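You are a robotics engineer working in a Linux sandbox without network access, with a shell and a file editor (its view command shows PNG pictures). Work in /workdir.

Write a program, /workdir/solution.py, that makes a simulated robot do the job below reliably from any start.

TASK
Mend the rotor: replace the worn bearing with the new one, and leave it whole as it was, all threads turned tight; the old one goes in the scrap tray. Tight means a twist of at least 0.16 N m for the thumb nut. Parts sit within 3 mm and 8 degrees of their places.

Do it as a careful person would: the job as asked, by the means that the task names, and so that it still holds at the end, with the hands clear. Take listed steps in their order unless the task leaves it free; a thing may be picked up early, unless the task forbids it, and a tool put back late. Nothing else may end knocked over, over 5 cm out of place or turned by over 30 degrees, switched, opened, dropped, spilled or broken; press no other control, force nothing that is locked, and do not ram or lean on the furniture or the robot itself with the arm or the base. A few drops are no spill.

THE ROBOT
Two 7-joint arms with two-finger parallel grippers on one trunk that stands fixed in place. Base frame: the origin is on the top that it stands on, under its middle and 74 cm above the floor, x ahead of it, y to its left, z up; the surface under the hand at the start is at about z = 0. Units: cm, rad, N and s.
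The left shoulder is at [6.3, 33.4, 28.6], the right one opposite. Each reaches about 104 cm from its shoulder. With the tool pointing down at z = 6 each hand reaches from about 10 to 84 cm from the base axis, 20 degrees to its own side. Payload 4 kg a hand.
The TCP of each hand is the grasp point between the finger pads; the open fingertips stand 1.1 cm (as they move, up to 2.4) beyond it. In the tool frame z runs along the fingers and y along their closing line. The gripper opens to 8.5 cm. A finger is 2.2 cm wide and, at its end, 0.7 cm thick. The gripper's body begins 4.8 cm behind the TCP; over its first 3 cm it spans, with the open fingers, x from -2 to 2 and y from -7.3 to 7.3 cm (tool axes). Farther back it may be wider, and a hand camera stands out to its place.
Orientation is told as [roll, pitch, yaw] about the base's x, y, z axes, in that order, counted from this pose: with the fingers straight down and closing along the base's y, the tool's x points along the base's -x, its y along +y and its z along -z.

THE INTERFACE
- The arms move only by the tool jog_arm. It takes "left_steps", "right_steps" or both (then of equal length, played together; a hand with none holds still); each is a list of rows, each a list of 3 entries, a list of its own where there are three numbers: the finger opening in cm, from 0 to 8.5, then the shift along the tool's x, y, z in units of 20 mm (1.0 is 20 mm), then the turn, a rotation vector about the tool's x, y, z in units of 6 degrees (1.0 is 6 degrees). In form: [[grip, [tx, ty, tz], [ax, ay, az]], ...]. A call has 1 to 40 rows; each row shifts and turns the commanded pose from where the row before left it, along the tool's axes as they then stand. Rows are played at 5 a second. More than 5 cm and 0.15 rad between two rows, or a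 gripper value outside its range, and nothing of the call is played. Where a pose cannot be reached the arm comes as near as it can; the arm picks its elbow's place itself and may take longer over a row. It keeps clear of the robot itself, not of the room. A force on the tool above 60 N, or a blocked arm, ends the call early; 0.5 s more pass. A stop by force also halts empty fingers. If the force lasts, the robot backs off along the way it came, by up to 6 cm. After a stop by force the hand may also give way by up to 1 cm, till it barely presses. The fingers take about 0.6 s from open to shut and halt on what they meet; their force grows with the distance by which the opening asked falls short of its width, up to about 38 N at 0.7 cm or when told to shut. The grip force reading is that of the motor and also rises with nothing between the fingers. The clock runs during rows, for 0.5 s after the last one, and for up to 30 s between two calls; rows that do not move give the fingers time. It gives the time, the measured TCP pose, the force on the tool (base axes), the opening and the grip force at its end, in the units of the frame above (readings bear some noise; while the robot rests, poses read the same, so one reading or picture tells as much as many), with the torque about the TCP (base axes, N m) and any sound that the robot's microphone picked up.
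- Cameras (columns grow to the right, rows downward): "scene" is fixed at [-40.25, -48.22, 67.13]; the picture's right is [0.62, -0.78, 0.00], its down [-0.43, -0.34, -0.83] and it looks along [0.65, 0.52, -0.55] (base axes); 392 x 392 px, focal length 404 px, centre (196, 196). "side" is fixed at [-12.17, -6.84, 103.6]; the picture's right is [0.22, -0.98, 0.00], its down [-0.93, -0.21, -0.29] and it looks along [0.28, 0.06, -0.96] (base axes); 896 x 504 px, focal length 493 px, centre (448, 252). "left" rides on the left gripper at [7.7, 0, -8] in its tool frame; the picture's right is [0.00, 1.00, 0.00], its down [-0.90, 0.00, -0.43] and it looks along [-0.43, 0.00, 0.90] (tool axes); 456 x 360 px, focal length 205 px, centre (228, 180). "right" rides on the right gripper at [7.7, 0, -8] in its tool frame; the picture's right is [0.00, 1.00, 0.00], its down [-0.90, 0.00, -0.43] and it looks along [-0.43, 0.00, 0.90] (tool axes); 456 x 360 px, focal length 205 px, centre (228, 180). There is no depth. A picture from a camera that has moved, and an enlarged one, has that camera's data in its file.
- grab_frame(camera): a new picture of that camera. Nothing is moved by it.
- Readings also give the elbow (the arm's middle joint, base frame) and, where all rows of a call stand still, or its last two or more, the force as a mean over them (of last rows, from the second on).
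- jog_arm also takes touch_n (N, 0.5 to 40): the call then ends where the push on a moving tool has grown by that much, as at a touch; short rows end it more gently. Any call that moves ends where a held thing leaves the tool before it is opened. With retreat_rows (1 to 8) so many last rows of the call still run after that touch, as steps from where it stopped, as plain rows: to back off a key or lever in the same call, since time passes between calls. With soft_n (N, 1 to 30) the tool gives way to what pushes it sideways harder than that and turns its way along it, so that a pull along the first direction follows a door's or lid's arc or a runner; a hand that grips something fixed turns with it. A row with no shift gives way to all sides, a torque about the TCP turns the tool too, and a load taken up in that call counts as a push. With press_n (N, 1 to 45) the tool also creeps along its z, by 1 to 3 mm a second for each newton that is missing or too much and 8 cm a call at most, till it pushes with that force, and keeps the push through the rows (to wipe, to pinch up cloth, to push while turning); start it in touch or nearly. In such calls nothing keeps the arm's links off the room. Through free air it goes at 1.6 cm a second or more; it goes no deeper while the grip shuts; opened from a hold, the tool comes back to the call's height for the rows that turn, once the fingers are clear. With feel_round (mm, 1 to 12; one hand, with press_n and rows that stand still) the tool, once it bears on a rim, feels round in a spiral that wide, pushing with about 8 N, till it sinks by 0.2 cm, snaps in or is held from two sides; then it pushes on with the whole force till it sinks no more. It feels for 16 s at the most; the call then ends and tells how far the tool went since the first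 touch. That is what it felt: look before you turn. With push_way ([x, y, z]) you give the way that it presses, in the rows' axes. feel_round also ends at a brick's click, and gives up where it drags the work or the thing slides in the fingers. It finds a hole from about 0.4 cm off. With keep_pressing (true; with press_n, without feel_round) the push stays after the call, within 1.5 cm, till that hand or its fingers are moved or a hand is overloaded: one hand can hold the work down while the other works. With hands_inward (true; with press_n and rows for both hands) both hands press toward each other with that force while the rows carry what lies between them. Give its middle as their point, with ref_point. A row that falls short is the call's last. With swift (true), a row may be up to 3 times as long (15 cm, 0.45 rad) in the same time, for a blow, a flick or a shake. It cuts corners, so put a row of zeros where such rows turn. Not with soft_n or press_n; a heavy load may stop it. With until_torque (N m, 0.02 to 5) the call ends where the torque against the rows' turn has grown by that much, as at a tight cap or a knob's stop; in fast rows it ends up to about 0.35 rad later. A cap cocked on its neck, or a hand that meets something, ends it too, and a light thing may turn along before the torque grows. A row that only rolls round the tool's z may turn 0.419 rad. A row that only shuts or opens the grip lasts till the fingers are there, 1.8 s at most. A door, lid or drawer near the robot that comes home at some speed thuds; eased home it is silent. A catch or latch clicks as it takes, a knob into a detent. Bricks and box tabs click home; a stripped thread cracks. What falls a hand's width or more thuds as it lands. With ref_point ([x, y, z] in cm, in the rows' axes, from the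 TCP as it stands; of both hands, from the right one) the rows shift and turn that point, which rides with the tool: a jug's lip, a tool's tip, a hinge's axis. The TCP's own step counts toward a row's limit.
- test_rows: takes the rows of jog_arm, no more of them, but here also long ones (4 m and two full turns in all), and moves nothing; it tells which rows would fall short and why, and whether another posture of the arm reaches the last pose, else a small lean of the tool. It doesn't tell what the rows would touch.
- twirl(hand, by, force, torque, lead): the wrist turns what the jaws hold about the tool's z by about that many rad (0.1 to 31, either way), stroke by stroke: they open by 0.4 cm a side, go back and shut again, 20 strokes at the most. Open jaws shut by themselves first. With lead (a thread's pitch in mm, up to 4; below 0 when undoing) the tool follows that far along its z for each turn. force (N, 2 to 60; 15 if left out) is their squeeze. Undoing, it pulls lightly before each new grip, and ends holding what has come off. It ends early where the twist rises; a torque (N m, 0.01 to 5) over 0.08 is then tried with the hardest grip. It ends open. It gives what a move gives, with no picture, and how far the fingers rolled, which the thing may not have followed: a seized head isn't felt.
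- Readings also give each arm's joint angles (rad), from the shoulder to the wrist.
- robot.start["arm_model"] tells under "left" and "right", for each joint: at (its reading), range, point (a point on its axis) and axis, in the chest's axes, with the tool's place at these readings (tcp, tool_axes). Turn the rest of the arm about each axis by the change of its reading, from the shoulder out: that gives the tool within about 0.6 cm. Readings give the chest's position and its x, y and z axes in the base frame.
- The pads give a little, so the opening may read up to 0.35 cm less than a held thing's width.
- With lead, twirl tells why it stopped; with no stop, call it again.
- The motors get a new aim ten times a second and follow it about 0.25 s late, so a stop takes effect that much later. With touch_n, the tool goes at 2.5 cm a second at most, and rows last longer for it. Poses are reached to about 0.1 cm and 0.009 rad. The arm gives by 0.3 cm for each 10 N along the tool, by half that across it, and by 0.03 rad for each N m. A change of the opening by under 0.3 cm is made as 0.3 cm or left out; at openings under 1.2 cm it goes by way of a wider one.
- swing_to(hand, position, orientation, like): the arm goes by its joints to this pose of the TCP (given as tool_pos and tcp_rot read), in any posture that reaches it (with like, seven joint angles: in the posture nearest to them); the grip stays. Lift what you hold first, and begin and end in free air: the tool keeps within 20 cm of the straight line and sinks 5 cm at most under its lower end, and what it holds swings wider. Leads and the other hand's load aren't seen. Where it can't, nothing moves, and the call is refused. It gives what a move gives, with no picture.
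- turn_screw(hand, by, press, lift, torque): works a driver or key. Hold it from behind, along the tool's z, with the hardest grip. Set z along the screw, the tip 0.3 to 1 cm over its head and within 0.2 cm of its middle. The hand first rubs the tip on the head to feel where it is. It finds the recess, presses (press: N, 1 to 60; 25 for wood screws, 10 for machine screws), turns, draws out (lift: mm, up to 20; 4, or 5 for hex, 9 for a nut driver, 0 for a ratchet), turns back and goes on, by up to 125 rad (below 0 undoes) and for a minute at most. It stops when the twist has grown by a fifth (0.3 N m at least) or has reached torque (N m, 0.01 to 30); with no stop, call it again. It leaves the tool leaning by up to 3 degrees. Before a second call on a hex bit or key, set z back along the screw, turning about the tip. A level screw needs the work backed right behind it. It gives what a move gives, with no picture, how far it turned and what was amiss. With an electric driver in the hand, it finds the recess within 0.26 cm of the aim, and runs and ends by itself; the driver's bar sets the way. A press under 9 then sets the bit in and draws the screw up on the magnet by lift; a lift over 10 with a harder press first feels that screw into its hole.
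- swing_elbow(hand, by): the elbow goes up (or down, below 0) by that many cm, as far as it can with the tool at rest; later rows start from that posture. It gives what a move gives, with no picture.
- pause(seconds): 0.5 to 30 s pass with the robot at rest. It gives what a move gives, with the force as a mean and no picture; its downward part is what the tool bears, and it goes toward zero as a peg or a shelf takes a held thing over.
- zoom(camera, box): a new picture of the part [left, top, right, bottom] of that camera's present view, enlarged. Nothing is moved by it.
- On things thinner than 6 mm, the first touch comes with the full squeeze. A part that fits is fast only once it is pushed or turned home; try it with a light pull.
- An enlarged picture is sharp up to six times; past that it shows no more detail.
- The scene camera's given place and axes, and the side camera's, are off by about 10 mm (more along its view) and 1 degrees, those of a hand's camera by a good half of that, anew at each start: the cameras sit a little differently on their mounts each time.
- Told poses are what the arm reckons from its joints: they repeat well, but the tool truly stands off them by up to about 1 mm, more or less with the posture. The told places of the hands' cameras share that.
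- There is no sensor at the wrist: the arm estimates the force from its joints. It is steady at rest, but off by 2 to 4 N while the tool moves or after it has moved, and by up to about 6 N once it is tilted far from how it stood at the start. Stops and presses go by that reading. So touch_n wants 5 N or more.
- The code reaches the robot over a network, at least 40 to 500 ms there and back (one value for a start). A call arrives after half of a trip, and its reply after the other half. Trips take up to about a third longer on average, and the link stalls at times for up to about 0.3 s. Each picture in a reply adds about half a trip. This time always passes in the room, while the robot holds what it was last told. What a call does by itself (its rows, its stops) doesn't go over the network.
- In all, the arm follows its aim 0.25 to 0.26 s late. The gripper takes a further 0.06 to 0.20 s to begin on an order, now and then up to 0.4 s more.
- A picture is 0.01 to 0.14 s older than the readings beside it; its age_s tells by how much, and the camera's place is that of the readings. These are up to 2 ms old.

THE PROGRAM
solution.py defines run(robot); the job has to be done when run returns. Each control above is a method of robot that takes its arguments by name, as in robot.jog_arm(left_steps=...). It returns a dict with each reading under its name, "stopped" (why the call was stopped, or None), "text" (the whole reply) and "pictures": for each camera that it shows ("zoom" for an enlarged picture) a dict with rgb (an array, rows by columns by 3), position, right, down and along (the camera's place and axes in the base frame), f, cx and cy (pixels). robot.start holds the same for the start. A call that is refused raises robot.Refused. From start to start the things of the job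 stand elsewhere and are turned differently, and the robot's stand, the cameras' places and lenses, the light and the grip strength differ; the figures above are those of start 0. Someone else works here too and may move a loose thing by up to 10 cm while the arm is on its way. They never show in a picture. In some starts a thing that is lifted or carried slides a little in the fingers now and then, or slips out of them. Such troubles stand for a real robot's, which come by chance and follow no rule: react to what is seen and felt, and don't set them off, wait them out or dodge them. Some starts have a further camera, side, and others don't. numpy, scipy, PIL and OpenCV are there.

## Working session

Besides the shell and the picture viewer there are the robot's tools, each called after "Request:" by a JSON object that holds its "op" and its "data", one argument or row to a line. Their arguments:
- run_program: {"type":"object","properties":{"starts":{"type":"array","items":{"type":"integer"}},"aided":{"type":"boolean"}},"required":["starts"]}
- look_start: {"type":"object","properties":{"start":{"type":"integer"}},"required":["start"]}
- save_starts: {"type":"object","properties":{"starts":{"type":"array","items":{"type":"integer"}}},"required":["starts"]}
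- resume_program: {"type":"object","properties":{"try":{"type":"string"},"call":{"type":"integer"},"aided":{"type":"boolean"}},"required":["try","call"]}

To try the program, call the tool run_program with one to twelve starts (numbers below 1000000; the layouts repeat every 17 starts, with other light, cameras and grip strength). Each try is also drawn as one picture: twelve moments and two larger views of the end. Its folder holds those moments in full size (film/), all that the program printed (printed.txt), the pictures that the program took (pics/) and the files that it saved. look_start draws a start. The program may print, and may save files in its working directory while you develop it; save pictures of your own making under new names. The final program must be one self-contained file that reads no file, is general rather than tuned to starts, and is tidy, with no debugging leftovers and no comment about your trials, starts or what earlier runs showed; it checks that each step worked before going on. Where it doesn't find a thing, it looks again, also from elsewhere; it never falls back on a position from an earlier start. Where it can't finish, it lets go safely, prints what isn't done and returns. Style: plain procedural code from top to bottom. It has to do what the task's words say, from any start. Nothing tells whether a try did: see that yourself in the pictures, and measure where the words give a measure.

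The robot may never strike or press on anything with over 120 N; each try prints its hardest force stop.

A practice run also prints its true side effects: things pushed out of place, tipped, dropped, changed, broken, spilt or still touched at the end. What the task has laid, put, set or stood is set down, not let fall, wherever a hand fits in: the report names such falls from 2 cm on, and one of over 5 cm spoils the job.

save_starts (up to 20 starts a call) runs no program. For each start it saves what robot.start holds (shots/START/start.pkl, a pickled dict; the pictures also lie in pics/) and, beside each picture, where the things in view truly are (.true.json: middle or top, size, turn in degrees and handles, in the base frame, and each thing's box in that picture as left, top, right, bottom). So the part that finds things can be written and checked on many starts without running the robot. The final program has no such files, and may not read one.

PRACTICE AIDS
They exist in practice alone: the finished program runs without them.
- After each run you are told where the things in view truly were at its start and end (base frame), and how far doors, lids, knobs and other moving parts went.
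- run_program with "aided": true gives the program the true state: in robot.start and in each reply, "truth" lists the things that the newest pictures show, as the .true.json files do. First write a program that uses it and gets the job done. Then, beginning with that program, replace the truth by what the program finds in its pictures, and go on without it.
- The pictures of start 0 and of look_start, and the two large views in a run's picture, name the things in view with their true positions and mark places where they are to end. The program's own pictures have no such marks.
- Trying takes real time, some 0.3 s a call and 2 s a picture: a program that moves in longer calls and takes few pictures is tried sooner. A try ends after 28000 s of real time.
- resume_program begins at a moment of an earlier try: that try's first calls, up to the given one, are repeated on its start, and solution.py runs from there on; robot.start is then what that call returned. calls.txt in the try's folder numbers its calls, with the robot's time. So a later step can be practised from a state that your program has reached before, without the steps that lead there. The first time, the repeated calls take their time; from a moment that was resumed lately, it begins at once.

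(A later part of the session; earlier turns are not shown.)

```bash
cd /workdir; ls; wc -l src/*.py; cat src/a_head.py
```

```text
build.sh
dev
main.py
mont.py
pics
runs
shots
solution.py
src
start0
summ.py
  127 src/a_head.py
  237 src/b_see.py
  363 src/c_plan.py
  614 src/d_job.py
 1341 total
"""Mend the spray rotor: take it apart, swap the worn bearing for the new one and build it up again.

One hand does the work while the other arm stands tall out of the way. Lengths are in cm, angles in degrees.
A part's place is the middle of its top face. The hand's yaw is the direction in which its camera stands out,
and its tilt is how far it leans that way.
"""
from contextlib import suppress
from types import SimpleNamespace

import cv2
import numpy as np
from scipy import ndimage, optimize, signal, spatial
from scipy.spatial.transform import Rotation, Slerp

NUT, RINSE, RING, SPACER, WASH = "thumb nut", "rinse arm", "slide ring", "spacer", "wash arm"
WORN, NEW, TRAY, ROTOR = "worn bearing", "new bearing", "scrap tray", "rotor"
STACK = [NUT, RINSE, RING, SPACER, WASH]

# Ways to hold a part: (dislike, tilt of the hand, how far the hub is from the pads toward the camera,
# yaw of the hand against a spray arm).
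ROUND_HOLDS = [(0, 0, 0, 0), (2, -30, 0, 0), (3, -40, 0, 0)]
RINSE_HOLDS = [(0, 0, 0, 0), (1.5, 0, 0, 22), (1.5, 0, 0, -22), (2, -30, 0, 0), (3, -30, 0, 22), (3, -30, 0, -22),
               (4, -40, 0, 22), (4, -40, 0, -22), (5, -30, 3.5, 0), (6, -40, 3.5, 0)]
WASH_HOLDS = [(0, 0, 3.8, 0), (1.5, 0, 4.8, 0), (2, 0, -3.8, 0), (1, -15, 3.6, 0), (3, -30, 0, 0), (4, -40, 0, 0),
              (5, -30, 3.6, 0), (7, -40, 3.6, 0)]

# top: height of the top face on the spindle; rims: radii of the two edges on that face; bite: how far below it
# the fingertips go; reach and girth: half the length and width of a spray arm.
PARTS = {
    name: SimpleNamespace(top=top, height=height, radius=radius, rims=np.array(rims), bite=bite, reach=reach,
                          girth=girth, colour=colour, holds=holds)
    for name, top, height, radius, rims, bite, reach, girth, colour, holds in [
        (NUT, 13.9, 1.7, 1.7, (1.65, 0.6), 1.4, 0, 0, "green", ROUND_HOLDS),
        (RINSE, 12.1, 2.0, 1.7, (1.67, 0.92), 1.55, 13.5, 0.7, None, RINSE_HOLDS),
        (RING, 10.1, 0.8, 2.0, (1.97, 0.89), 0.68, 0, 0, None, ROUND_HOLDS),
        (SPACER, 9.3, 2.0, 1.35, (1.31, 0.9), 1.4, 0, 0, None, ROUND_HOLDS),
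        (WASH, 7.3, 2.6, 2.4, (2.35, 0.92), 2.15, 15.8, 1.65, None, WASH_HOLDS),
        (WORN, 4.7, 1.2, 2.1, (2.08, 0.9), 1.08, 0, 0, "brown", ROUND_HOLDS),
        (NEW, 4.7, 1.2, 2.1, (2.08, 0.9), 1.08, 0, 0, "blue", ROUND_HOLDS)]}
SPINDLE_TOP = 13.9
ROTOR_SHAPE = [(4.5, 0.5), (3, 3.5), (0.8, SPINDLE_TOP)]  # radius and height of foot, housing and spindle
PITCH = 0.15
TRAY_HALF, TRAY_FLOOR, TRAY_RIM = np.array([6.0, 4.5]), 0.4, 2.6
HUES = {"green": (110, 170), "blue": (200, 245), "red": (-18, 14), "brown": (14, 48)}

TRAVEL_HEIGHT = 19.5  # of the TCP: whatever it carries clears the spindle
FINGER_GAP = 1.3  # how much wider than a part the fingers open
UPPER_ARM, FOREARM, HAND_LENGTH, SHOULDER_HEIGHT = 42.1, 31.4, 30.95, 28.6
MAST_FOOT, MAST_HEAD = np.array([0.0, 0.0, 10.0]), np.array([-19.0, 0.0, 84.0])
MAST_BAR = np.array([[-9.3, 0, 9.5], [4.3, 0, 9.5]])
MAP_HALF, MAP_STEP = 60, 0.5
ALL_YAWS = np.arange(0.0, 360, 15)
UNFIT = 50  # the cost from which a pose is out of the question
DETOUR = 12  # the cost of laying a part down to take it another way
UP = np.array([0.0, 0.0, 1.0])


class Stuck(Exception):
    """The job cannot go on."""


class Slipped(Exception):
    """The held part has left the fingers."""


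# ---------------------------------------------------------------- geometry

def heading(yaw):
    """The level unit vector(s) of that yaw."""
    angle = np.radians(yaw)
    return np.stack([np.cos(angle), np.sin(angle), np.zeros_like(angle)], -1)


def azimuth(vector):
    return np.degrees(np.arctan2(vector[..., 1], vector[..., 0]))


def wrapped(angle, period=360):
    return (angle + period / 2) % period - period / 2


def attitude(yaw, tilt=0):
    """The tool's axes, as the columns of a matrix, for one or many yaws and tilts."""
    yaw, tilt = np.broadcast_arrays(yaw, np.radians(tilt))
    ahead, cos, sin = heading(yaw), np.cos(tilt)[..., None], np.sin(tilt)[..., None]
    return np.stack([ahead * cos - UP * sin, heading(yaw - 90), -ahead * sin - UP * cos], -1)


def yaw_and_tilt(axes):
    yaw = azimuth(axes[:, 1]) + 90
    return yaw, np.degrees(np.arctan2(-axes[:, 2] @ heading(yaw), -axes[2, 2]))


def at_height(point, height):
    return np.array([point[0], point[1], height], float)


def fingertip(opening):
    """How far the fingertips stand beyond the TCP."""
    return 5.715 * np.sqrt(1 - (opening / 11.43 - 0.103) ** 2) - 3.285


def make_hold(name, dislike, tilt, along, skew):
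    """A way to hold a part, with the part's place in the tool frame."""
    part = PARTS[name]
    width = 2 * (part.girth if along else part.radius)
    axes, sine = attitude(0, tilt), np.sin(np.radians(tilt))
    tcp = np.array([-sine, 0, 1.1 * abs(sine) - part.bite]) - fingertip(width) * axes[:, 2]
    return SimpleNamespace(name=name, dislike=dislike, tilt=tilt, along=along, skew=skew, width=width,
                           offset=axes.T @ (np.array([along, 0, 0]) - tcp))


HOLDS = {name: [make_hold(name, dislike, tilt, along, skew + end) for dislike, tilt, along, skew in part.holds
                for end in ((0, 180) if part.reach else (0,))] for name, part in PARTS.items()}


def hold_pose(hold, face, yaw):
    """The pose(s) of the tool that put the held part's top face there."""
    axes = attitude(yaw, hold.tilt)
    return face - axes @ hold.offset, axes


def supposing(job, **changes):
    """The job as it would stand with these changes."""
    return SimpleNamespace(**{**vars(job), **changes})
```

```bash
cd /workdir; cat src/c_plan.py
```

```text
# ---------------------------------------------------------------- room for the hand

def hand_spheres(opening):
    """Spheres (x, y, z, radius) in the tool frame that fill out the hand and the wrist."""
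    tip, half = fingertip(opening), opening / 2
    spheres = [(0, 0, -9.5, 3.9), (0, 0, -13, 4.2), (8.3, 0, -9.3, 1.9), (5.5, 0, -10.5, 1.3), (-4.2, 0, -10, 2.2)]
    spheres += [(0, 0, z, 4.8) for z in (-17.5, -22, -26.5, -31)]
    for side in (-1, 1):
        spheres += [(x, side * (half + 0.35), tip - back, 0.6) for x in (-0.55, 0.55) for back in (0.6, 1.7, 2.8)]
        spheres += [(0, side * (half + 1.2), tip - 4.5, 1.6), (0, side * min(half + 2.0, 5.3), -4.8, 2.0),
                    (0, side * 3.2, -7.3, 2.3), (6, side * 2.6, -16, 2.1)]
    return np.array(spheres)


def part_spheres(name, yaw):
    """Spheres that fill out a part, from the middle of its top face."""
    part = PARTS[name]
    spheres = [(0, 0, -part.height / 2, part.radius)]
    if part.reach:
        radius = max(part.girth - 0.3, 0.9)
        spheres += [(*(heading(yaw) * along - UP * part.height / 2), radius)
                    for along in np.linspace(radius - part.reach, part.reach - radius, 12)]
    return np.array(spheres)


def obstacles(job, skip):
    """All that is known to stand around, as upright slabs with round ends: (end, end, radius, foot, top)."""
    slabs = [((0, 0), (0, 0), 5.3, 0, 8.5), ((-9.3, 0), (4.3, 0), 2.8, 8.5, 10.5)]
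    for hand, base in job.bases.items():
        slabs += [(base, base, 4.8, 0, 17), (base, base, 5.4, 17, 34 if hand == job.hand else 45)]
    if ROTOR not in skip and job.spindle is not None:
        slabs += [(job.spindle, job.spindle, radius, 0, top) for radius, top in ROTOR_SHAPE]
    for name, place in [*job.places.items(), *job.reserved.items()]:
        if name in skip or (ROTOR in skip and on_spindle(job, place)):
            continue
        if name == TRAY:
            along, across = heading(place.yaw) * TRAY_HALF[0], heading(place.yaw + 90) * TRAY_HALF[1]
            corners = place.face + np.array([along + across, along - across, -along - across, across - along])
            slabs += [(corners[index - 1], corners[index], 0.4, 0, TRAY_RIM) for index in range(4)]
        else:
            part, top = PARTS[name], place.face[2]
            arm = heading(place.yaw) * max(part.reach - part.girth, 0)
            slabs += [(place.face, place.face, part.radius, top - part.height, top),
                      (place.face - arm, place.face + arm, part.girth, top - part.height, top)]
    return slabs


def on_spindle(job, place):
    return np.linalg.norm((place.face - job.spindle)[:2]) < 0.7


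def gaps(job, points, skip, from_above=False):
    """The points' distances to the nearest obstacle; from above, heights don't count."""
    flat, height = points[..., 0] + 1j * points[..., 1], points[..., 2]
    mast = MAST_HEAD - MAST_FOOT
    share = np.clip((points - MAST_FOOT) @ mast / (mast @ mast), 0, 1)
    nearest = np.linalg.norm(points - MAST_FOOT - share[..., None] * mast, axis=-1) - 1.9
    for first, last, radius, foot, top in obstacles(job, skip):
        first, line = complex(*first[:2]), complex(*last[:2]) - complex(*first[:2])
        share = np.clip(((flat - first) / line).real, 0, 1) if line else 0
        beside = abs(flat - first - share * line) - radius
        over = np.full_like(beside, -99) if from_above else np.maximum(height - top, foot - height)
        nearest = np.minimum(nearest, np.where((beside > 0) & (over > 0), np.hypot(beside, over),
                                               np.maximum(beside, over)))
    return nearest


def beyond_table(job, points):
    """How far the points lie outside of what is known to be table, and in which direction."""
    sides = spatial.ConvexHull(np.array(job.table)[:, :2]).equations
    over = points[..., :2] @ sides[:, :2].T + sides[:, 2]
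    return over.max(-1), sides[over.argmax(-1), :2]


def wrist_azimuth(job, pos, axes):
    return azimuth(pos - HAND_LENGTH * axes[..., 2] - job.bases[job.hand])


def upper_arm_rise(reach):
    """How steeply the upper arm stands (rad), elbow up, when the wrist is that far from the shoulder."""
    span = np.linalg.norm(reach, axis=-1)
    return np.arcsin(reach[..., 2] / span) + np.arccos(
        np.clip((UPPER_ARM ** 2 + span ** 2 - FOREARM ** 2) / (2 * UPPER_ARM * span), -1, 1))


def pose_costs(job, pos, axes, opening, hold=None, skip=()):
    """How bad each of many poses is, by its room and by how near the arm comes to its limits, elbow up."""
    shoulder = at_height(job.bases[job.hand], SHOULDER_HEIGHT)
    wrist = pos - HAND_LENGTH * axes[:, :, 2]
    span, facing = np.linalg.norm(wrist - shoulder, axis=1), wrist_azimuth(job, pos, axes)
    slope = upper_arm_rise(wrist - shoulder)
    elbow = shoulder + UPPER_ARM * (heading(facing) * np.cos(slope)[:, None] + UP * np.sin(slope)[:, None])
    bend = np.degrees(np.arccos(np.clip(((wrist - elbow) * axes[:, :, 2]).sum(1) / FOREARM, -1, 1)))
    roll = abs(wrapped(azimuth(axes[:, :, 1]) + 90 - facing))

    spheres = hand_spheres(opening)
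    if hold:
        load = part_spheres(hold.name, -hold.skew)
        load[:, :3] = hold.offset + load[:, :3] @ attitude(0, hold.tilt)
        spheres = np.vstack([spheres, load])
    forearm = wrist[:, None] + (elbow - wrist)[:, None] * np.array([0.2, 0.4, 0.6, 0.8, 1.0])[:, None]
    points = np.hstack([pos[:, None] + spheres[:, :3] @ axes.transpose(0, 2, 1), forearm])
    radii = np.append(spheres[:, 3], np.full(5, 4.5))
    room = (gaps(job, points, skip) - radii).min(1)

    cost = np.maximum(3 - room, 0) ** 2 / 3
    cost += np.maximum(np.maximum(28 - span, span - 67), 0) / 2 + np.maximum(roll - 140, 0) / 15
    cost += np.maximum(-UPPER_ARM * np.cos(slope) - 3, 0) / 2  # no camera has seen what is behind the shoulder
    idle = next(base for hand, base in job.bases.items() if hand != job.hand)
    cost += 2 * np.maximum(14.5 - np.linalg.norm((points[:, radii > 4.4] - idle)[..., :2], axis=-1).min(1), 0)
    cost += UNFIT * ((room < 0.15) | (span < 24.8) | (span > 72.3) | (roll > 169) | (bend > 114) | (abs(facing) > 165))
    if job.big_room is not None:
        beside = np.where(points[..., 2] - radii < 29, map_value(job, job.big_room, points) - radii, 99).min(1)
        cost += np.minimum(np.maximum(4 - beside, 0) ** 2 / 2, 30)
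    return cost


def site_costs(job, hold, face, yaws, skip, loaded=False):
    """How bad it is to work on a part at that place with each of the yaws, coming from straight above."""
    pos, axes = hold_pose(hold, face, yaws)
    if ROTOR in skip and hold.name in (WORN, NEW) and not hold.tilt:
        return np.full(len(pos), UNFIT)  # a bearing sits so low that the palm has to lean past the spindle
    heights = (pos[:, 2], (2 * pos[:, 2] + TRAVEL_HEIGHT) / 3, np.full(len(pos), TRAVEL_HEIGHT))
    return np.max([pose_costs(job, np.column_stack([pos[:, :2], height]), axes, hold.width + FINGER_GAP,
                              hold if loaded else None, skip) for height in heights], 0)


def turns_to(job, pos, axes):
    """By how much the yaw has to change to get to the pose(s) without passing the wrist's stop."""
    yaw, facing = yaw_and_tilt(job.axes)[0], wrist_azimuth(job, job.pos, job.axes)
    joint = np.degrees(reading(job, "joint angles")[6]) * job.senses[job.hand]
    roll = joint + wrapped(yaw - facing - joint)
    new_facing = wrist_azimuth(job, pos, axes)
    return new_facing - facing + wrapped(azimuth(axes[..., 1]) + 90 - new_facing) - roll


def find_route(job, pos, axes, then=()):
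    """A clear way to the pose, as a list of poses, that the arm can follow and go on from; or None."""
    start = np.r_[job.pos, yaw_and_tilt(job.axes)]
    end = np.r_[pos, start[3] + turns_to(job, pos, axes), yaw_and_tilt(axes)[1]]
    share = np.linspace(0, 1, 25)
    bulges = [np.zeros(3)] + [size * heading(yaw) for size in (7, 14, 22) for yaw in range(0, 360, 45)]
    timings = [share, np.clip(2 * share, 0, 1), np.clip(2 * share - 1, 0, 1), np.clip(2 * share - 0.5, 0, 1)]
    routes = []
    for timing in timings:
        for bulge in bulges:
            route = start + (end - start) * np.column_stack([share, share, share, timing, timing])
            route[:, :3] += bulge * np.minimum(1.3 * np.sin(np.pi * share), 1)[:, None]
            steps = np.diff(route, axis=0)
            rows = np.maximum(np.linalg.norm(steps[:, :3], axis=1) / 4, np.linalg.norm(steps[:, 3:], axis=1) / 7.8)
            routes.append((route, np.r_[0, np.cumsum(rows + 1e-6)]))
    states = np.vstack([route for route, _ in routes])
    costs = pose_costs(job, states[:, :3], attitude(states[:, 3], states[:, 4]), job.held.width if job.held else 5.5,
                       job.held).reshape(len(routes), -1)
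    worst = costs.max(1) - costs[:, [0, -1]].max(1)
    ranks = worst + 2 * costs.mean(1) + 0.08 * np.array([rows[-1] for _, rows in routes])
    if job.held:
        ranks += 0.2 * np.maximum(beyond_table(job, states)[0], 0).reshape(len(routes), -1).max(1)
    for index in [index for index in np.argsort(ranks) if worst[index] < 20][:3]:
        route, rows = routes[index]
        marks = np.linspace(0, rows[-1], int(rows[-1]) + 2)[1:]
        poses = [(state[:3], attitude(*state[3:]))
                 for state in np.column_stack([np.interp(marks, rows, column) for column in route.T])]
        if in_reach(job, poses[::-3][::-1] + list(then)):
            return poses
    return None


# ---------------------------------------------------------------- moving

def reading(job, name):
    return np.array(job.reply[f"{job.hand}_{name}"], float)


def read_pose(job):
    job.pos = reading(job, "tool_pos")
    job.axes = Rotation.from_euler("xyz", reading(job, "tcp_rot")).as_matrix() @ attitude(180)


def rows_through(job, poses, step, turn):
    """Rows that lead the tool through the poses, each at most so long (cm) and turning so much (rad).

    The arm keeps its aim in whole tenths of a millimetre. So do the rows, or the rounding would add up.
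    """
    pos, axes, rows = job.pos.round(2), job.axes, []
    for next_pos, next_axes in poses:
        spin = Rotation.from_matrix(axes.T @ next_axes).as_rotvec()
        count = int(max(np.linalg.norm(next_pos - pos) / step, np.linalg.norm(spin) / turn)) + 1
        for point in np.linspace(pos, next_pos, count + 1)[1:].round(2):
            rows.append([float(job.opening), (axes.T @ (point - pos) / 2).tolist(),
                         (np.degrees(spin) / count / 6).tolist()])
            pos, axes = point, axes @ Rotation.from_rotvec(spin / count).as_matrix()
    return rows


def in_reach(job, poses):
    rows = rows_through(job, poses, 15, 0.6)
    return "every row is in reach" in job.robot.test_rows(**{f"{job.hand}_steps": rows[:40]})["text"]


def move(job, poses, step=4.5, turn=0.145, still=0, **guards):
    """Lead the tool through the poses; tells whether it got to the end."""
    rows = rows_through(job, poses, step, turn) + [[float(job.opening), [0, 0, 0], [0, 0, 0]]] * still
    job.pos, job.axes = poses[-1]
    for first in range(0, len(rows), 40):
        job.reply = job.robot.jog_arm(**{f"{job.hand}_steps": rows[first:first + 40]}, **guards)
        arrived = not job.reply["stopped"] and "out of reach" not in job.reply["text"]
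        if not arrived:
            read_pose(job)
            break
    if job.held and (reading(job, "width") < 0.7 * job.held.width or "left the tool" in job.reply["text"]):
        raise Slipped
    if job.reply["stopped"] and not guards:
        job.bumps += 1
        if job.bumps > 3:
            raise Stuck("the hand keeps running into something")
    return arrived


def shift(job, by, **options):
    return move(job, [(job.pos + by, job.axes)], **options)


def set_fingers(job, opening):
    job.opening = opening
    shift(job, 0)


def rise(job, step=3.0):
    """Go straight up to the height of travel; tells whether the hand is there."""
    top = at_height(job.pos, TRAVEL_HEIGHT)
    return job.pos[2] > top[2] - 0.3 or move(
        job, [(at_height(job.pos, min(job.pos[2] + 1.5, top[2])), job.axes), (top, job.axes)], step=step)


def lower(job, height):
    """Feel the way down to where the TCP should come to rest; tells how far above that it is held up."""
    push = 7
    for _ in range(6):
        before = job.pos[2]
        near = before < height + 0.75
        goal = at_height(job.pos, height - 0.6 if near else height + 0.5)
        if move(job, [(goal, job.axes)], step=0.13 if near else 0.5, touch_n=push - 2 * near):
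            if near:
                break
        elif job.pos[2] < height + 0.2 or (push > 7 and job.pos[2] > before - 0.2):
            break
        else:
            push = 12
    return job.pos[2] - height


def swing(job, pos, axes, joints):
    """Go to the pose in the posture nearest to these joint angles, if the arm can."""
    turn = Rotation.from_matrix(axes @ attitude(180).T).as_euler("xyz")
    with suppress(job.robot.Refused):
        job.reply = job.robot.swing_to(hand=job.hand, position=pos.tolist(), orientation=turn.tolist(),
                                       like=[float(angle) for angle in joints])
        read_pose(job)


def raise_elbow(job):
    """Bring the elbow back over the line from shoulder to wrist if it has wandered to one side."""
    base, facing = job.bases[job.hand], wrist_azimuth(job, job.pos, job.axes)
    if abs((reading(job, "elbow") - base) @ heading(facing + 90)) > 6:
        lean = np.pi / 2 - upper_arm_rise(job.pos - HAND_LENGTH * job.axes[:, 2] - at_height(base, SHOULDER_HEIGHT))
        swing(job, job.pos, job.axes,
              np.r_[np.radians(facing) * job.senses[job.hand], lean, 0, reading(job, "joint angles")[3:]])


def travel(job, route):
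    """Follow a route piece by piece, with the elbow kept up."""
    for piece in np.array_split(np.arange(len(route)), len(route) // 10 + 1):
        if not move(job, [route[index] for index in piece]):
            return False
        raise_elbow(job)
    return True


def go_to_best(job, pos, axes, costs, drop=0.0, hover=0.0, tries=10):
    """Travel to the best of the poses from which the tool can also sink by drop, and sink until hover is left."""
    if not rise(job):
        return None
    drop = np.broadcast_to(drop, len(pos))
    for index in np.argsort(costs + abs(turns_to(job, pos, axes)) / 150)[:tries]:
        if costs[index] >= UNFIT:
            break
        route = find_route(job, pos[index], axes[index], [(pos[index] - drop[index] * UP, axes[index])])
        if route and hover is None:
            return index
        if route and travel(job, route) and shift(job, min(hover - drop[index], 0) * UP):
            read_pose(job)
            return index
    return None


def approach(job, hold, face, yaws, skip, hover=None):
    """Go over a place with the best of the yaws and tell it, or None. Without hover, only try it out."""
    yaws = np.atleast_1d(yaws)
    pos, axes = hold_pose(hold, face, yaws)
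    above = np.column_stack([pos[:, :2], np.full(len(pos), TRAVEL_HEIGHT)])
    costs = site_costs(job, hold, face, yaws, skip, loaded=bool(job.held) and ROTOR not in skip)
    index = go_to_best(job, above, axes, costs, TRAVEL_HEIGHT - pos[:, 2], hover)
    return None if index is None else yaws[index]


def look_down(job, point, height=24, yaws=ALL_YAWS, back=3):
    """A wide picture that shows the point clear of the fingers; or None if the hand can't get there.

    An upright hand stands so many cm back from the point, a leaning one farther.
    """
    choices = [(at_height(point - (back - 0.35 * tilt + behind) * heading(yaw) + beside * heading(yaw + 90), height),
                attitude(yaw, tilt), 0.3 * np.hypot(behind, beside) + abs(tilt) / 15)
               for yaw in yaws for tilt in ([job.held.tilt] if job.held else [0, -25])
               for behind in (-4, 0, 7) for beside in (-14, -7, 0, 7, 14)]
    pos, axes, dislike = (np.array(column) for column in zip(*choices))
    if go_to_best(job, pos, axes, dislike + pose_costs(job, pos, axes, 5.5, job.held)) is None:
        return None
    view = grab(job)
    view.pos, view.tool, view.opening = job.pos, job.axes, reading(job, "width")
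    return view


def stand_aside(job):
    """Stretch the arm up over its base, leaning away from the rotor if that is close by."""
    shift(job, max(32 - job.pos[2], 0) * UP)
    base = job.bases[job.hand]
    facing = azimuth(job.spindle - base)
    start, yaw = wrist_azimuth(job, job.pos, job.axes), yaw_and_tilt(job.axes)[0]
    swivel = Rotation.from_euler("zyz", [-facing, -75, facing], degrees=True).as_matrix()
    blend = Slerp([0, 1], Rotation.from_matrix([job.axes, swivel @ attitude(yaw + facing - start)]))
    wrists = np.linspace(job.pos - HAND_LENGTH * job.axes[:, 2], at_height(base + 16 * heading(facing), 97), 11)
    way = [(wrist + HAND_LENGTH * axes[:, 2], axes)
           for wrist, axes in zip(wrists, blend(np.linspace(0, 1, 11)).as_matrix())]
    move(job, way[1:])
    joints = reading(job, "joint angles")
    job.parked[job.hand] = SimpleNamespace(way=way, joints=joints)
    if np.linalg.norm(job.spindle - base) < 14:
        sense = job.senses[job.hand]
        axes = attitude(facing, -90) @ Rotation.from_euler("z", -joints[6] * sense).as_matrix()
        swing(job, at_height(base + 15.6 * heading(facing), 98), axes,
              [np.radians(facing) * sense, -0.44, 0, 0.52, 0, 1.49, joints[6]])


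def use_hand(job, hand):
    job.hand = hand
    job.opening = min(float(reading(job, "width")), 8.5)
    read_pose(job)


def change_hands(job, hand):
    """Stand the other arm aside and get this one ready to work."""
    for other in job.bases:
        if other != hand and other not in job.parked:
            use_hand(job, other)
            stand_aside(job)
    if hand != job.hand:
        use_hand(job, hand)
    if hand in job.parked:
        parked = job.parked.pop(hand)
        if np.linalg.norm(job.pos - parked.way[-1][0]) > 10:
            swing(job, *parked.way[-1], parked.joints)
        move(job, parked.way[::-1])
```

```bash
cd /workdir; sed -n 1,330p src/d_job.py
```

```text
# ---------------------------------------------------------------- finding things and planning

def best_spots(job, views, name):
    spots = [(doubt + (0 if job.spindle is None else np.linalg.norm(place - job.spindle) / 60), place)
             for view in views for doubt, place in colour_spots(job, view, name)]
    return [place for doubt, place in sorted(spots, key=lambda spot: spot[0]) if doubt < 1.9]


def search_views(job, middle):
    """Pictures from the fixed cameras, then from the hand at one point after another round the middle."""
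    for camera in job.fixed_cameras:
        yield grab(job, camera)
    for aside in [np.zeros(3)] + [20 * heading(yaw) for yaw in (0, 60, 120, -60, -120)]:
        view = look_down(job, middle + aside, 34)
        if view:
            yield view


def find_rotor(job, views):
    spots = best_spots(job, views, NUT)
    if not spots:
        shift(job, max(38 - job.pos[2], 0) * UP)
        spots = next(filter(None, (best_spots(job, [view], NUT) for view in search_views(job, 20 * heading(0)))), None)
    if not spots:
        raise Stuck("the rotor's nut is nowhere to be seen")
    job.spindle = at_height(spots[0], 0)


def hand_cost(job, hand):
    """How badly a hand gets at the spindle and at the things on the table."""
    trial = supposing(job, hand=hand)
    sites = [(2, name, job.spindle + PARTS[name].top * UP) for name in (NUT, WASH, WORN)]
    sites += [(1, NEW, guesses[0]) for guesses in job.first_guesses.values() if guesses]
    total = np.linalg.norm(job.spindle - job.bases[hand]) / 100
    for weight, name, face in sites:
        costs = np.min([hold.dislike + site_costs(trial, hold, face, ALL_YAWS, [ROTOR]) for hold in HOLDS[name]], 0)
        total += weight * (min(costs.min(), 20) + np.minimum(costs, 10).mean())
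    return total


def fit_camera(job, sightings):
    """Fit the spindle's place and the way the hand's camera sits to the pixels at which the nut was seen."""
    def misses(x):
        job.mount_fault[job.hand] = x[:6]
        nut = np.append(x[6:], SPINDLE_TOP)
        seen = [(project(job, view, nut) - pixel) / view.f * np.linalg.norm(nut - view.origin) / 0.04
                for view, pixel in sightings]
        return np.concatenate(seen + [x[:3] / 0.6, x[3:6] / 0.01])

    fit = optimize.least_squares(misses, np.r_[np.zeros(6), job.spindle[:2]], loss="soft_l1", f_scale=2)
    job.mount_fault[job.hand], job.spindle = fit.x[:6], np.append(fit.x[6:], 0)


def sight_nut(job, sightings, search):
    face = at_height(job.spindle, SPINDLE_TOP)
    view = close_up(job, face, search + 2)
    face = find_face(job, view, NUT, face, search)
    if face is not None:
        sightings.append((view, project(job, view, face)))
        fit_camera(job, sightings)


def survey(job):
    """Look at the rotor from all round, first from high up, then from close by."""
    facing = azimuth(job.spindle - job.bases[job.hand])
    side = np.sign(reading(job, "joint angles")[6] * job.senses[job.hand]) or 1
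    sectors = [facing + side * middle + np.array([0, -15, 15]) for middle in (120, 0, -120)]
    sightings = []
    job.opening = 6.0
    shift(job, max(36 - job.pos[2], 0) * UP)
    for yaws in sectors:
        view = look_down(job, job.spindle, 36, yaws, back=0)
        if view is None:
            continue
        job.overviews.append(view)
        spots = best_spots(job, [view], NUT)
        if spots and not sightings:
            job.spindle = at_height(spots[0], 0)
        sight_nut(job, sightings, 1.5)
    if not sightings:
        raise Stuck("the nut isn't where it seemed to be")
    update_map(job)
    for yaws, along in zip(sectors[::-1], (4, -4, 0)):
        for hold in HOLDS[NUT]:
            face = at_height(job.spindle, SPINDLE_TOP)
            yaw = approach(job, hold, face + 3 * UP, np.r_[yaws, yaws[0] - 30, yaws[0] + 30], [ROTOR], 0)
            if yaw is not None:
                sight_nut(job, sightings, 1.0)
                if approach(job, hold, face + 0.4 * UP - along * heading(yaw), yaw, [ROTOR], 0) is not None:
                    sight_nut(job, sightings, 1.0)
                break
    if len(sightings) < 4:
        raise Stuck("the nut can't be seen from enough sides")
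    for name in STACK + [WORN]:
        face = at_height(job.spindle, PARTS[name].top)
        yaw = arm_yaw(job, job.overviews, name, face) if PARTS[name].reach else 0
        job.places[name], job.seats[name] = SimpleNamespace(face=face, yaw=yaw), SimpleNamespace(face=face, yaw=yaw)
    job.seats[NEW] = job.seats[WORN]


def recognise(job, view, name, guess, search, yaw):
    """The place of a thing that lies within so many cm of the guess in a picture of the hand's camera, or None."""
    if name == TRAY:
        return tray_outline(job, view, guess)
    face = find_face(job, view, name, at_height(guess, PARTS[name].height), search)
    if face is None:
        return None
    return SimpleNamespace(face=face, yaw=arm_yaw(job, [view], name, face, yaw) if PARTS[name].reach else 0)


def locate(job, name, guesses, yaw=0):
    """Find a thing on the table: over each guess first, then wherever any camera shows it.

    The ends of a spray arm look alike; it is taken to point about as it last did.
    """
    def over(guess):
        for back, turns in ((3, ALL_YAWS), (7, ALL_YAWS[3:-2])):
            view = look_down(job, guess, back=back, yaws=yaw_and_tilt(job.axes)[0] + turns)
            place = view and recognise(job, view, name, guess, 13, yaw)
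            if view and not job.held:
                job.overviews.append(view)
            if place:
                if name != TRAY and np.linalg.norm((place.face - job.spindle)[:2]) < 2.5:
                    place.face = job.seats[name].face
                job.places[name] = place
                return True
        return False

    job.places.pop(name, None)
    if any(over(guess) for guess in guesses[:2]):
        return
    for view in search_views(job, guesses[0] if guesses else job.spindle):
        if name == TRAY or PARTS[name].colour:
            guesses = best_spots(job, [view], name)
        else:
            place = view.camera == job.hand and recognise(job, view, name, job.pos, 22, yaw)
            guesses = [place.face] if place else []
        if any(over(guess) for guess in guesses[:1]):
            return
    raise Stuck(f"the {name} is nowhere to be seen")


def yaws_for(hold, place):
    return np.array([place.yaw + hold.skew]) if PARTS[hold.name].reach else ALL_YAWS


def tray_place(job):
    return SimpleNamespace(face=at_height(job.places[TRAY].face, TRAY_FLOOR + PARTS[WORN].height), yaw=0)


def hold_cost(job, hold, place, skip):
    return hold.dislike + site_costs(job, hold, place.face, yaws_for(hold, place), skip).min()


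def choose_hold(job, name, place, skip):
    """The best way to hold a part at that place, with a strong liking for the way that is in use."""
    liked = job.held or job.holds.get(name)
    for hold in sorted(HOLDS[name], key=lambda hold: hold_cost(job, hold, place, skip) - DETOUR * (hold is liked)):
        if approach(job, hold, place.face, yaws_for(hold, place), skip) is not None:
            return hold
    raise Stuck(f"the hand can't get at the {name}")


def choose_strokes(job):
    """The way to hold the nut and the range of yaws through which the hand can turn it."""
    face, best = job.seats[NUT].face, (0, None)
    for hold in HOLDS[NUT]:
        yaws = azimuth(job.spindle - job.bases[job.hand]) + np.arange(-180, 181, 10)
        costs = site_costs(job, hold, face, yaws, [ROTOR])
        runs, count = ndimage.label(costs < 6)
        if not count:
            continue
        run = yaws[runs == np.bincount(runs[runs > 0]).argmax()]
        run = run[max(len(run) - 23, 0) // 2:][:23]
        middle = approach(job, hold, face, run[len(run) // 4:len(run) - len(run) // 4:2], [ROTOR])
        if middle is None:
            continue
        pos, axes = hold_pose(hold, face, middle)
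        route = find_route(job, at_height(pos, TRAVEL_HEIGHT), axes)[::-4][::-1] + [(pos, axes)]
        ends = []
        for end in (run[0], run[-1]):
            while abs(end - middle) > 5 and not in_reach(
                    job, route + [hold_pose(hold, face, yaw) for yaw in np.linspace(middle, end, 12)]):
                end -= 10 * np.sign(end - middle)
            ends.append(end)
        merit = ends[1] - ends[0] - 15 * hold.dislike
        if merit > best[0]:
            best = merit, (hold, ends)
        if merit >= 150:
            break
    if not best[1]:
        raise Stuck("the hand has no room to turn the nut")
    job.holds[NUT], job.stroke = best[1]


def feel_table(job, point):
    """Touch down with the shut fingers to learn whether the table reaches as far as the point."""
    place = SimpleNamespace(face=at_height(point, PARTS[RING].height))
    job.opening = 0
    for hold in HOLDS[RING][:2]:
        if hold_cost(job, hold, place, STACK) < 6 and approach(job, hold, place.face, ALL_YAWS, STACK, 2.0) is not None:
            found = lower(job, hold_pose(hold, place.face, 0)[0][2] + 0.03) > -0.35
            rise(job)
            return found
    return False


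def rate_spots(job, name, holds):
    """Places and yaws for a part on bare table, and how bad each is for the room around it and for these holds."""
    part, spheres, later = PARTS[name], part_spheres(name, 0), supposing(job, reserved=job.spots)
    faces = level_grid(at_height(job.spindle, part.height), 40, 2).reshape(-1, 3)
    faces = faces[map_value(job, job.bare_room, faces) > part.radius + 1]
    yaws = ALL_YAWS if part.reach else np.zeros(1)
    faces, yaws = np.repeat(faces, len(yaws), 0), np.tile(yaws, len(faces))
    outline = faces[:, None] + heading(yaws)[:, None] * spheres[:, :1]
    room = np.minimum(gaps(later, outline, [name], from_above=True), map_value(job, job.bare_room, outline) + 1.5)
    room = (np.minimum(room, np.linalg.norm(outline - job.spindle, axis=-1) - 7) - spheres[:, 3]).min(1)
    faces, yaws, room = faces[room > 2.2], yaws[room > 2.2], room[room > 2.2]
    costs = np.maximum(5 - room, 0) ** 2 / 3 + np.linalg.norm(faces - job.spindle, axis=1) / 12
    for hold in holds:
        skews = [hold.skew] if part.reach else ALL_YAWS[::3]
        costs += np.min([site_costs(later, hold, faces, yaws + skew, [name], loaded=True) for skew in skews], 0)
    return faces, yaws, costs


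def can_bring(job, hold, spot):
    return approach(supposing(job, held=hold), hold, spot.face, yaws_for(hold, spot), [hold.name]) is not None


def choose_spot(job, name):
    """Set aside a piece of table for a part. Where the table's edge isn't known, an empty hand feels for it."""
    holds = [hold for hold in HOLDS[name] if hold is job.holds[name] or hold is job.held]
    faces, yaws, costs = rate_spots(job, name, holds)
    for _ in range(30):
        outside, outward = beyond_table(job, faces)
        outside += PARTS[name].radius + 0.5
        totals = costs + np.where(outside > 0, UNFIT if job.held else 1 + outside / 6, 0)
        for edge, direction in job.edges:
            totals += UNFIT * (outside > 0) * ((faces - edge) @ direction > 0)
        if not len(totals) or totals.min() >= UNFIT:
            break
        best = totals.argmin()
        spot, direction = SimpleNamespace(face=faces[best], yaw=yaws[best]), np.append(outward[best], 0)
        point = spot.face + direction * (PARTS[name].radius + 4.5)
        if not job.held:
            approach(job, holds[0], job.seats[name].face, yaws_for(holds[0], job.seats[name]), [ROTOR], 99)
        if not all(can_bring(job, hold, spot) for hold in holds):
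            costs[(np.linalg.norm(faces - spot.face, axis=1) < 5) & (abs(wrapped(yaws - spot.yaw)) < 40)] = UNFIT
        elif outside[best] <= 0:
            job.spots[name] = spot
            return
        elif feel_table(job, point):
            job.table += list(point - 2 * direction + heading(ALL_YAWS[::6]))
        else:
            job.edges.append((spot.face - direction, direction))
    raise Stuck(f"there is no room to lay down the {name}")


def plan(job):
    for name in (NEW, TRAY):
        locate(job, name, best_spots(job, job.overviews, name) or job.first_guesses[name])
    update_map(job)
    feet = [(np.zeros(3), 5), (job.spindle, 4), (job.places[NEW].face, 2), (job.places[TRAY].face, 3.5)]
    for middle, radius in feet + [(base, 4.5) for base in job.bases.values()]:
        job.table += list(middle + radius * heading(ALL_YAWS[::3]))
    for name in (WASH, RINSE, RING, SPACER, WORN, NEW):
        job.holds[name] = choose_hold(job, name, job.seats[name], [ROTOR])
    for name in (WASH, RINSE):
        hold, seat = job.holds[name], job.seats[name]
        yaws = seat.yaw + np.array([0, -3, 3])  # an arm that touches the robot goes back on a little clear of it
        seat.yaw = yaws[(site_costs(job, hold, seat.face, yaws + hold.skew, [ROTOR], loaded=True) >= UNFIT).argmin()]
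    choose_strokes(job)
    for name in (WASH, RINSE, NUT, RING, SPACER):
        choose_spot(job, name)


# ---------------------------------------------------------------- handling the parts

def grip(job, hold):
    """Shut the fingers; tells whether they have the part between them."""
    set_fingers(job, 0)
    if abs(reading(job, "width") - hold.width) < 0.4:
        job.held = hold
    else:
        set_fingers(job, hold.width + FINGER_GAP)
    return bool(job.held)


def let_go(job):
    """Open the fingers where the part rests, and note its place."""
    hold, job.held = job.held, None
    job.places[hold.name] = SimpleNamespace(face=job.pos + job.axes @ hold.offset,
                                            yaw=yaw_and_tilt(job.axes)[0] - hold.skew)
    set_fingers(job, hold.width + FINGER_GAP)


def pick(job, name):
    """Go down on a part, grip it and lift it clear; tells whether that worked."""
    part, place = PARTS[name], job.places[name]
    mounted = on_spindle(job, place)
    skip = [ROTOR if mounted else name]
    hold = choose_hold(job, name, place, skip)
    job.opening = hold.width + FINGER_GAP
    yaw = approach(job, hold, place.face, yaws_for(hold, place), skip, 3.2)
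    if yaw is None:
        return False
    face = place.face
    if not mounted:
        face = find_face(job, close_up(job, face, part.radius + 1.5), name, at_height(face, part.height), 1.5)
        if face is None:
            return False
        face[2] = max(face[2], part.height)
    if part.reach:
        yaw = arm_yaw(job, [grab(job)], name, face, place.yaw, 12) + hold.skew
    pos, axes = hold_pose(hold, face, yaw)
    move(job, [(pos + 2.6 * UP, axes)])
    move(job, [(pos, axes)], step=0.5, touch_n=9)
    if job.pos[2] > pos[2] + 0.4 or not grip(job, hold):
        return False
    if not rise(job, 1.5 if mounted else 3.0):
        lower(job, pos[2])
        let_go(job)
    return bool(job.held)


def take(job, name):
    """Get a part into the hand from the spindle or the table, looking for it anew after a miss."""
    for attempt in range(6):
        place = job.places[name]
        if undo_nut(job) if name == NUT and on_spindle(job, place) else pick(job, name):
```

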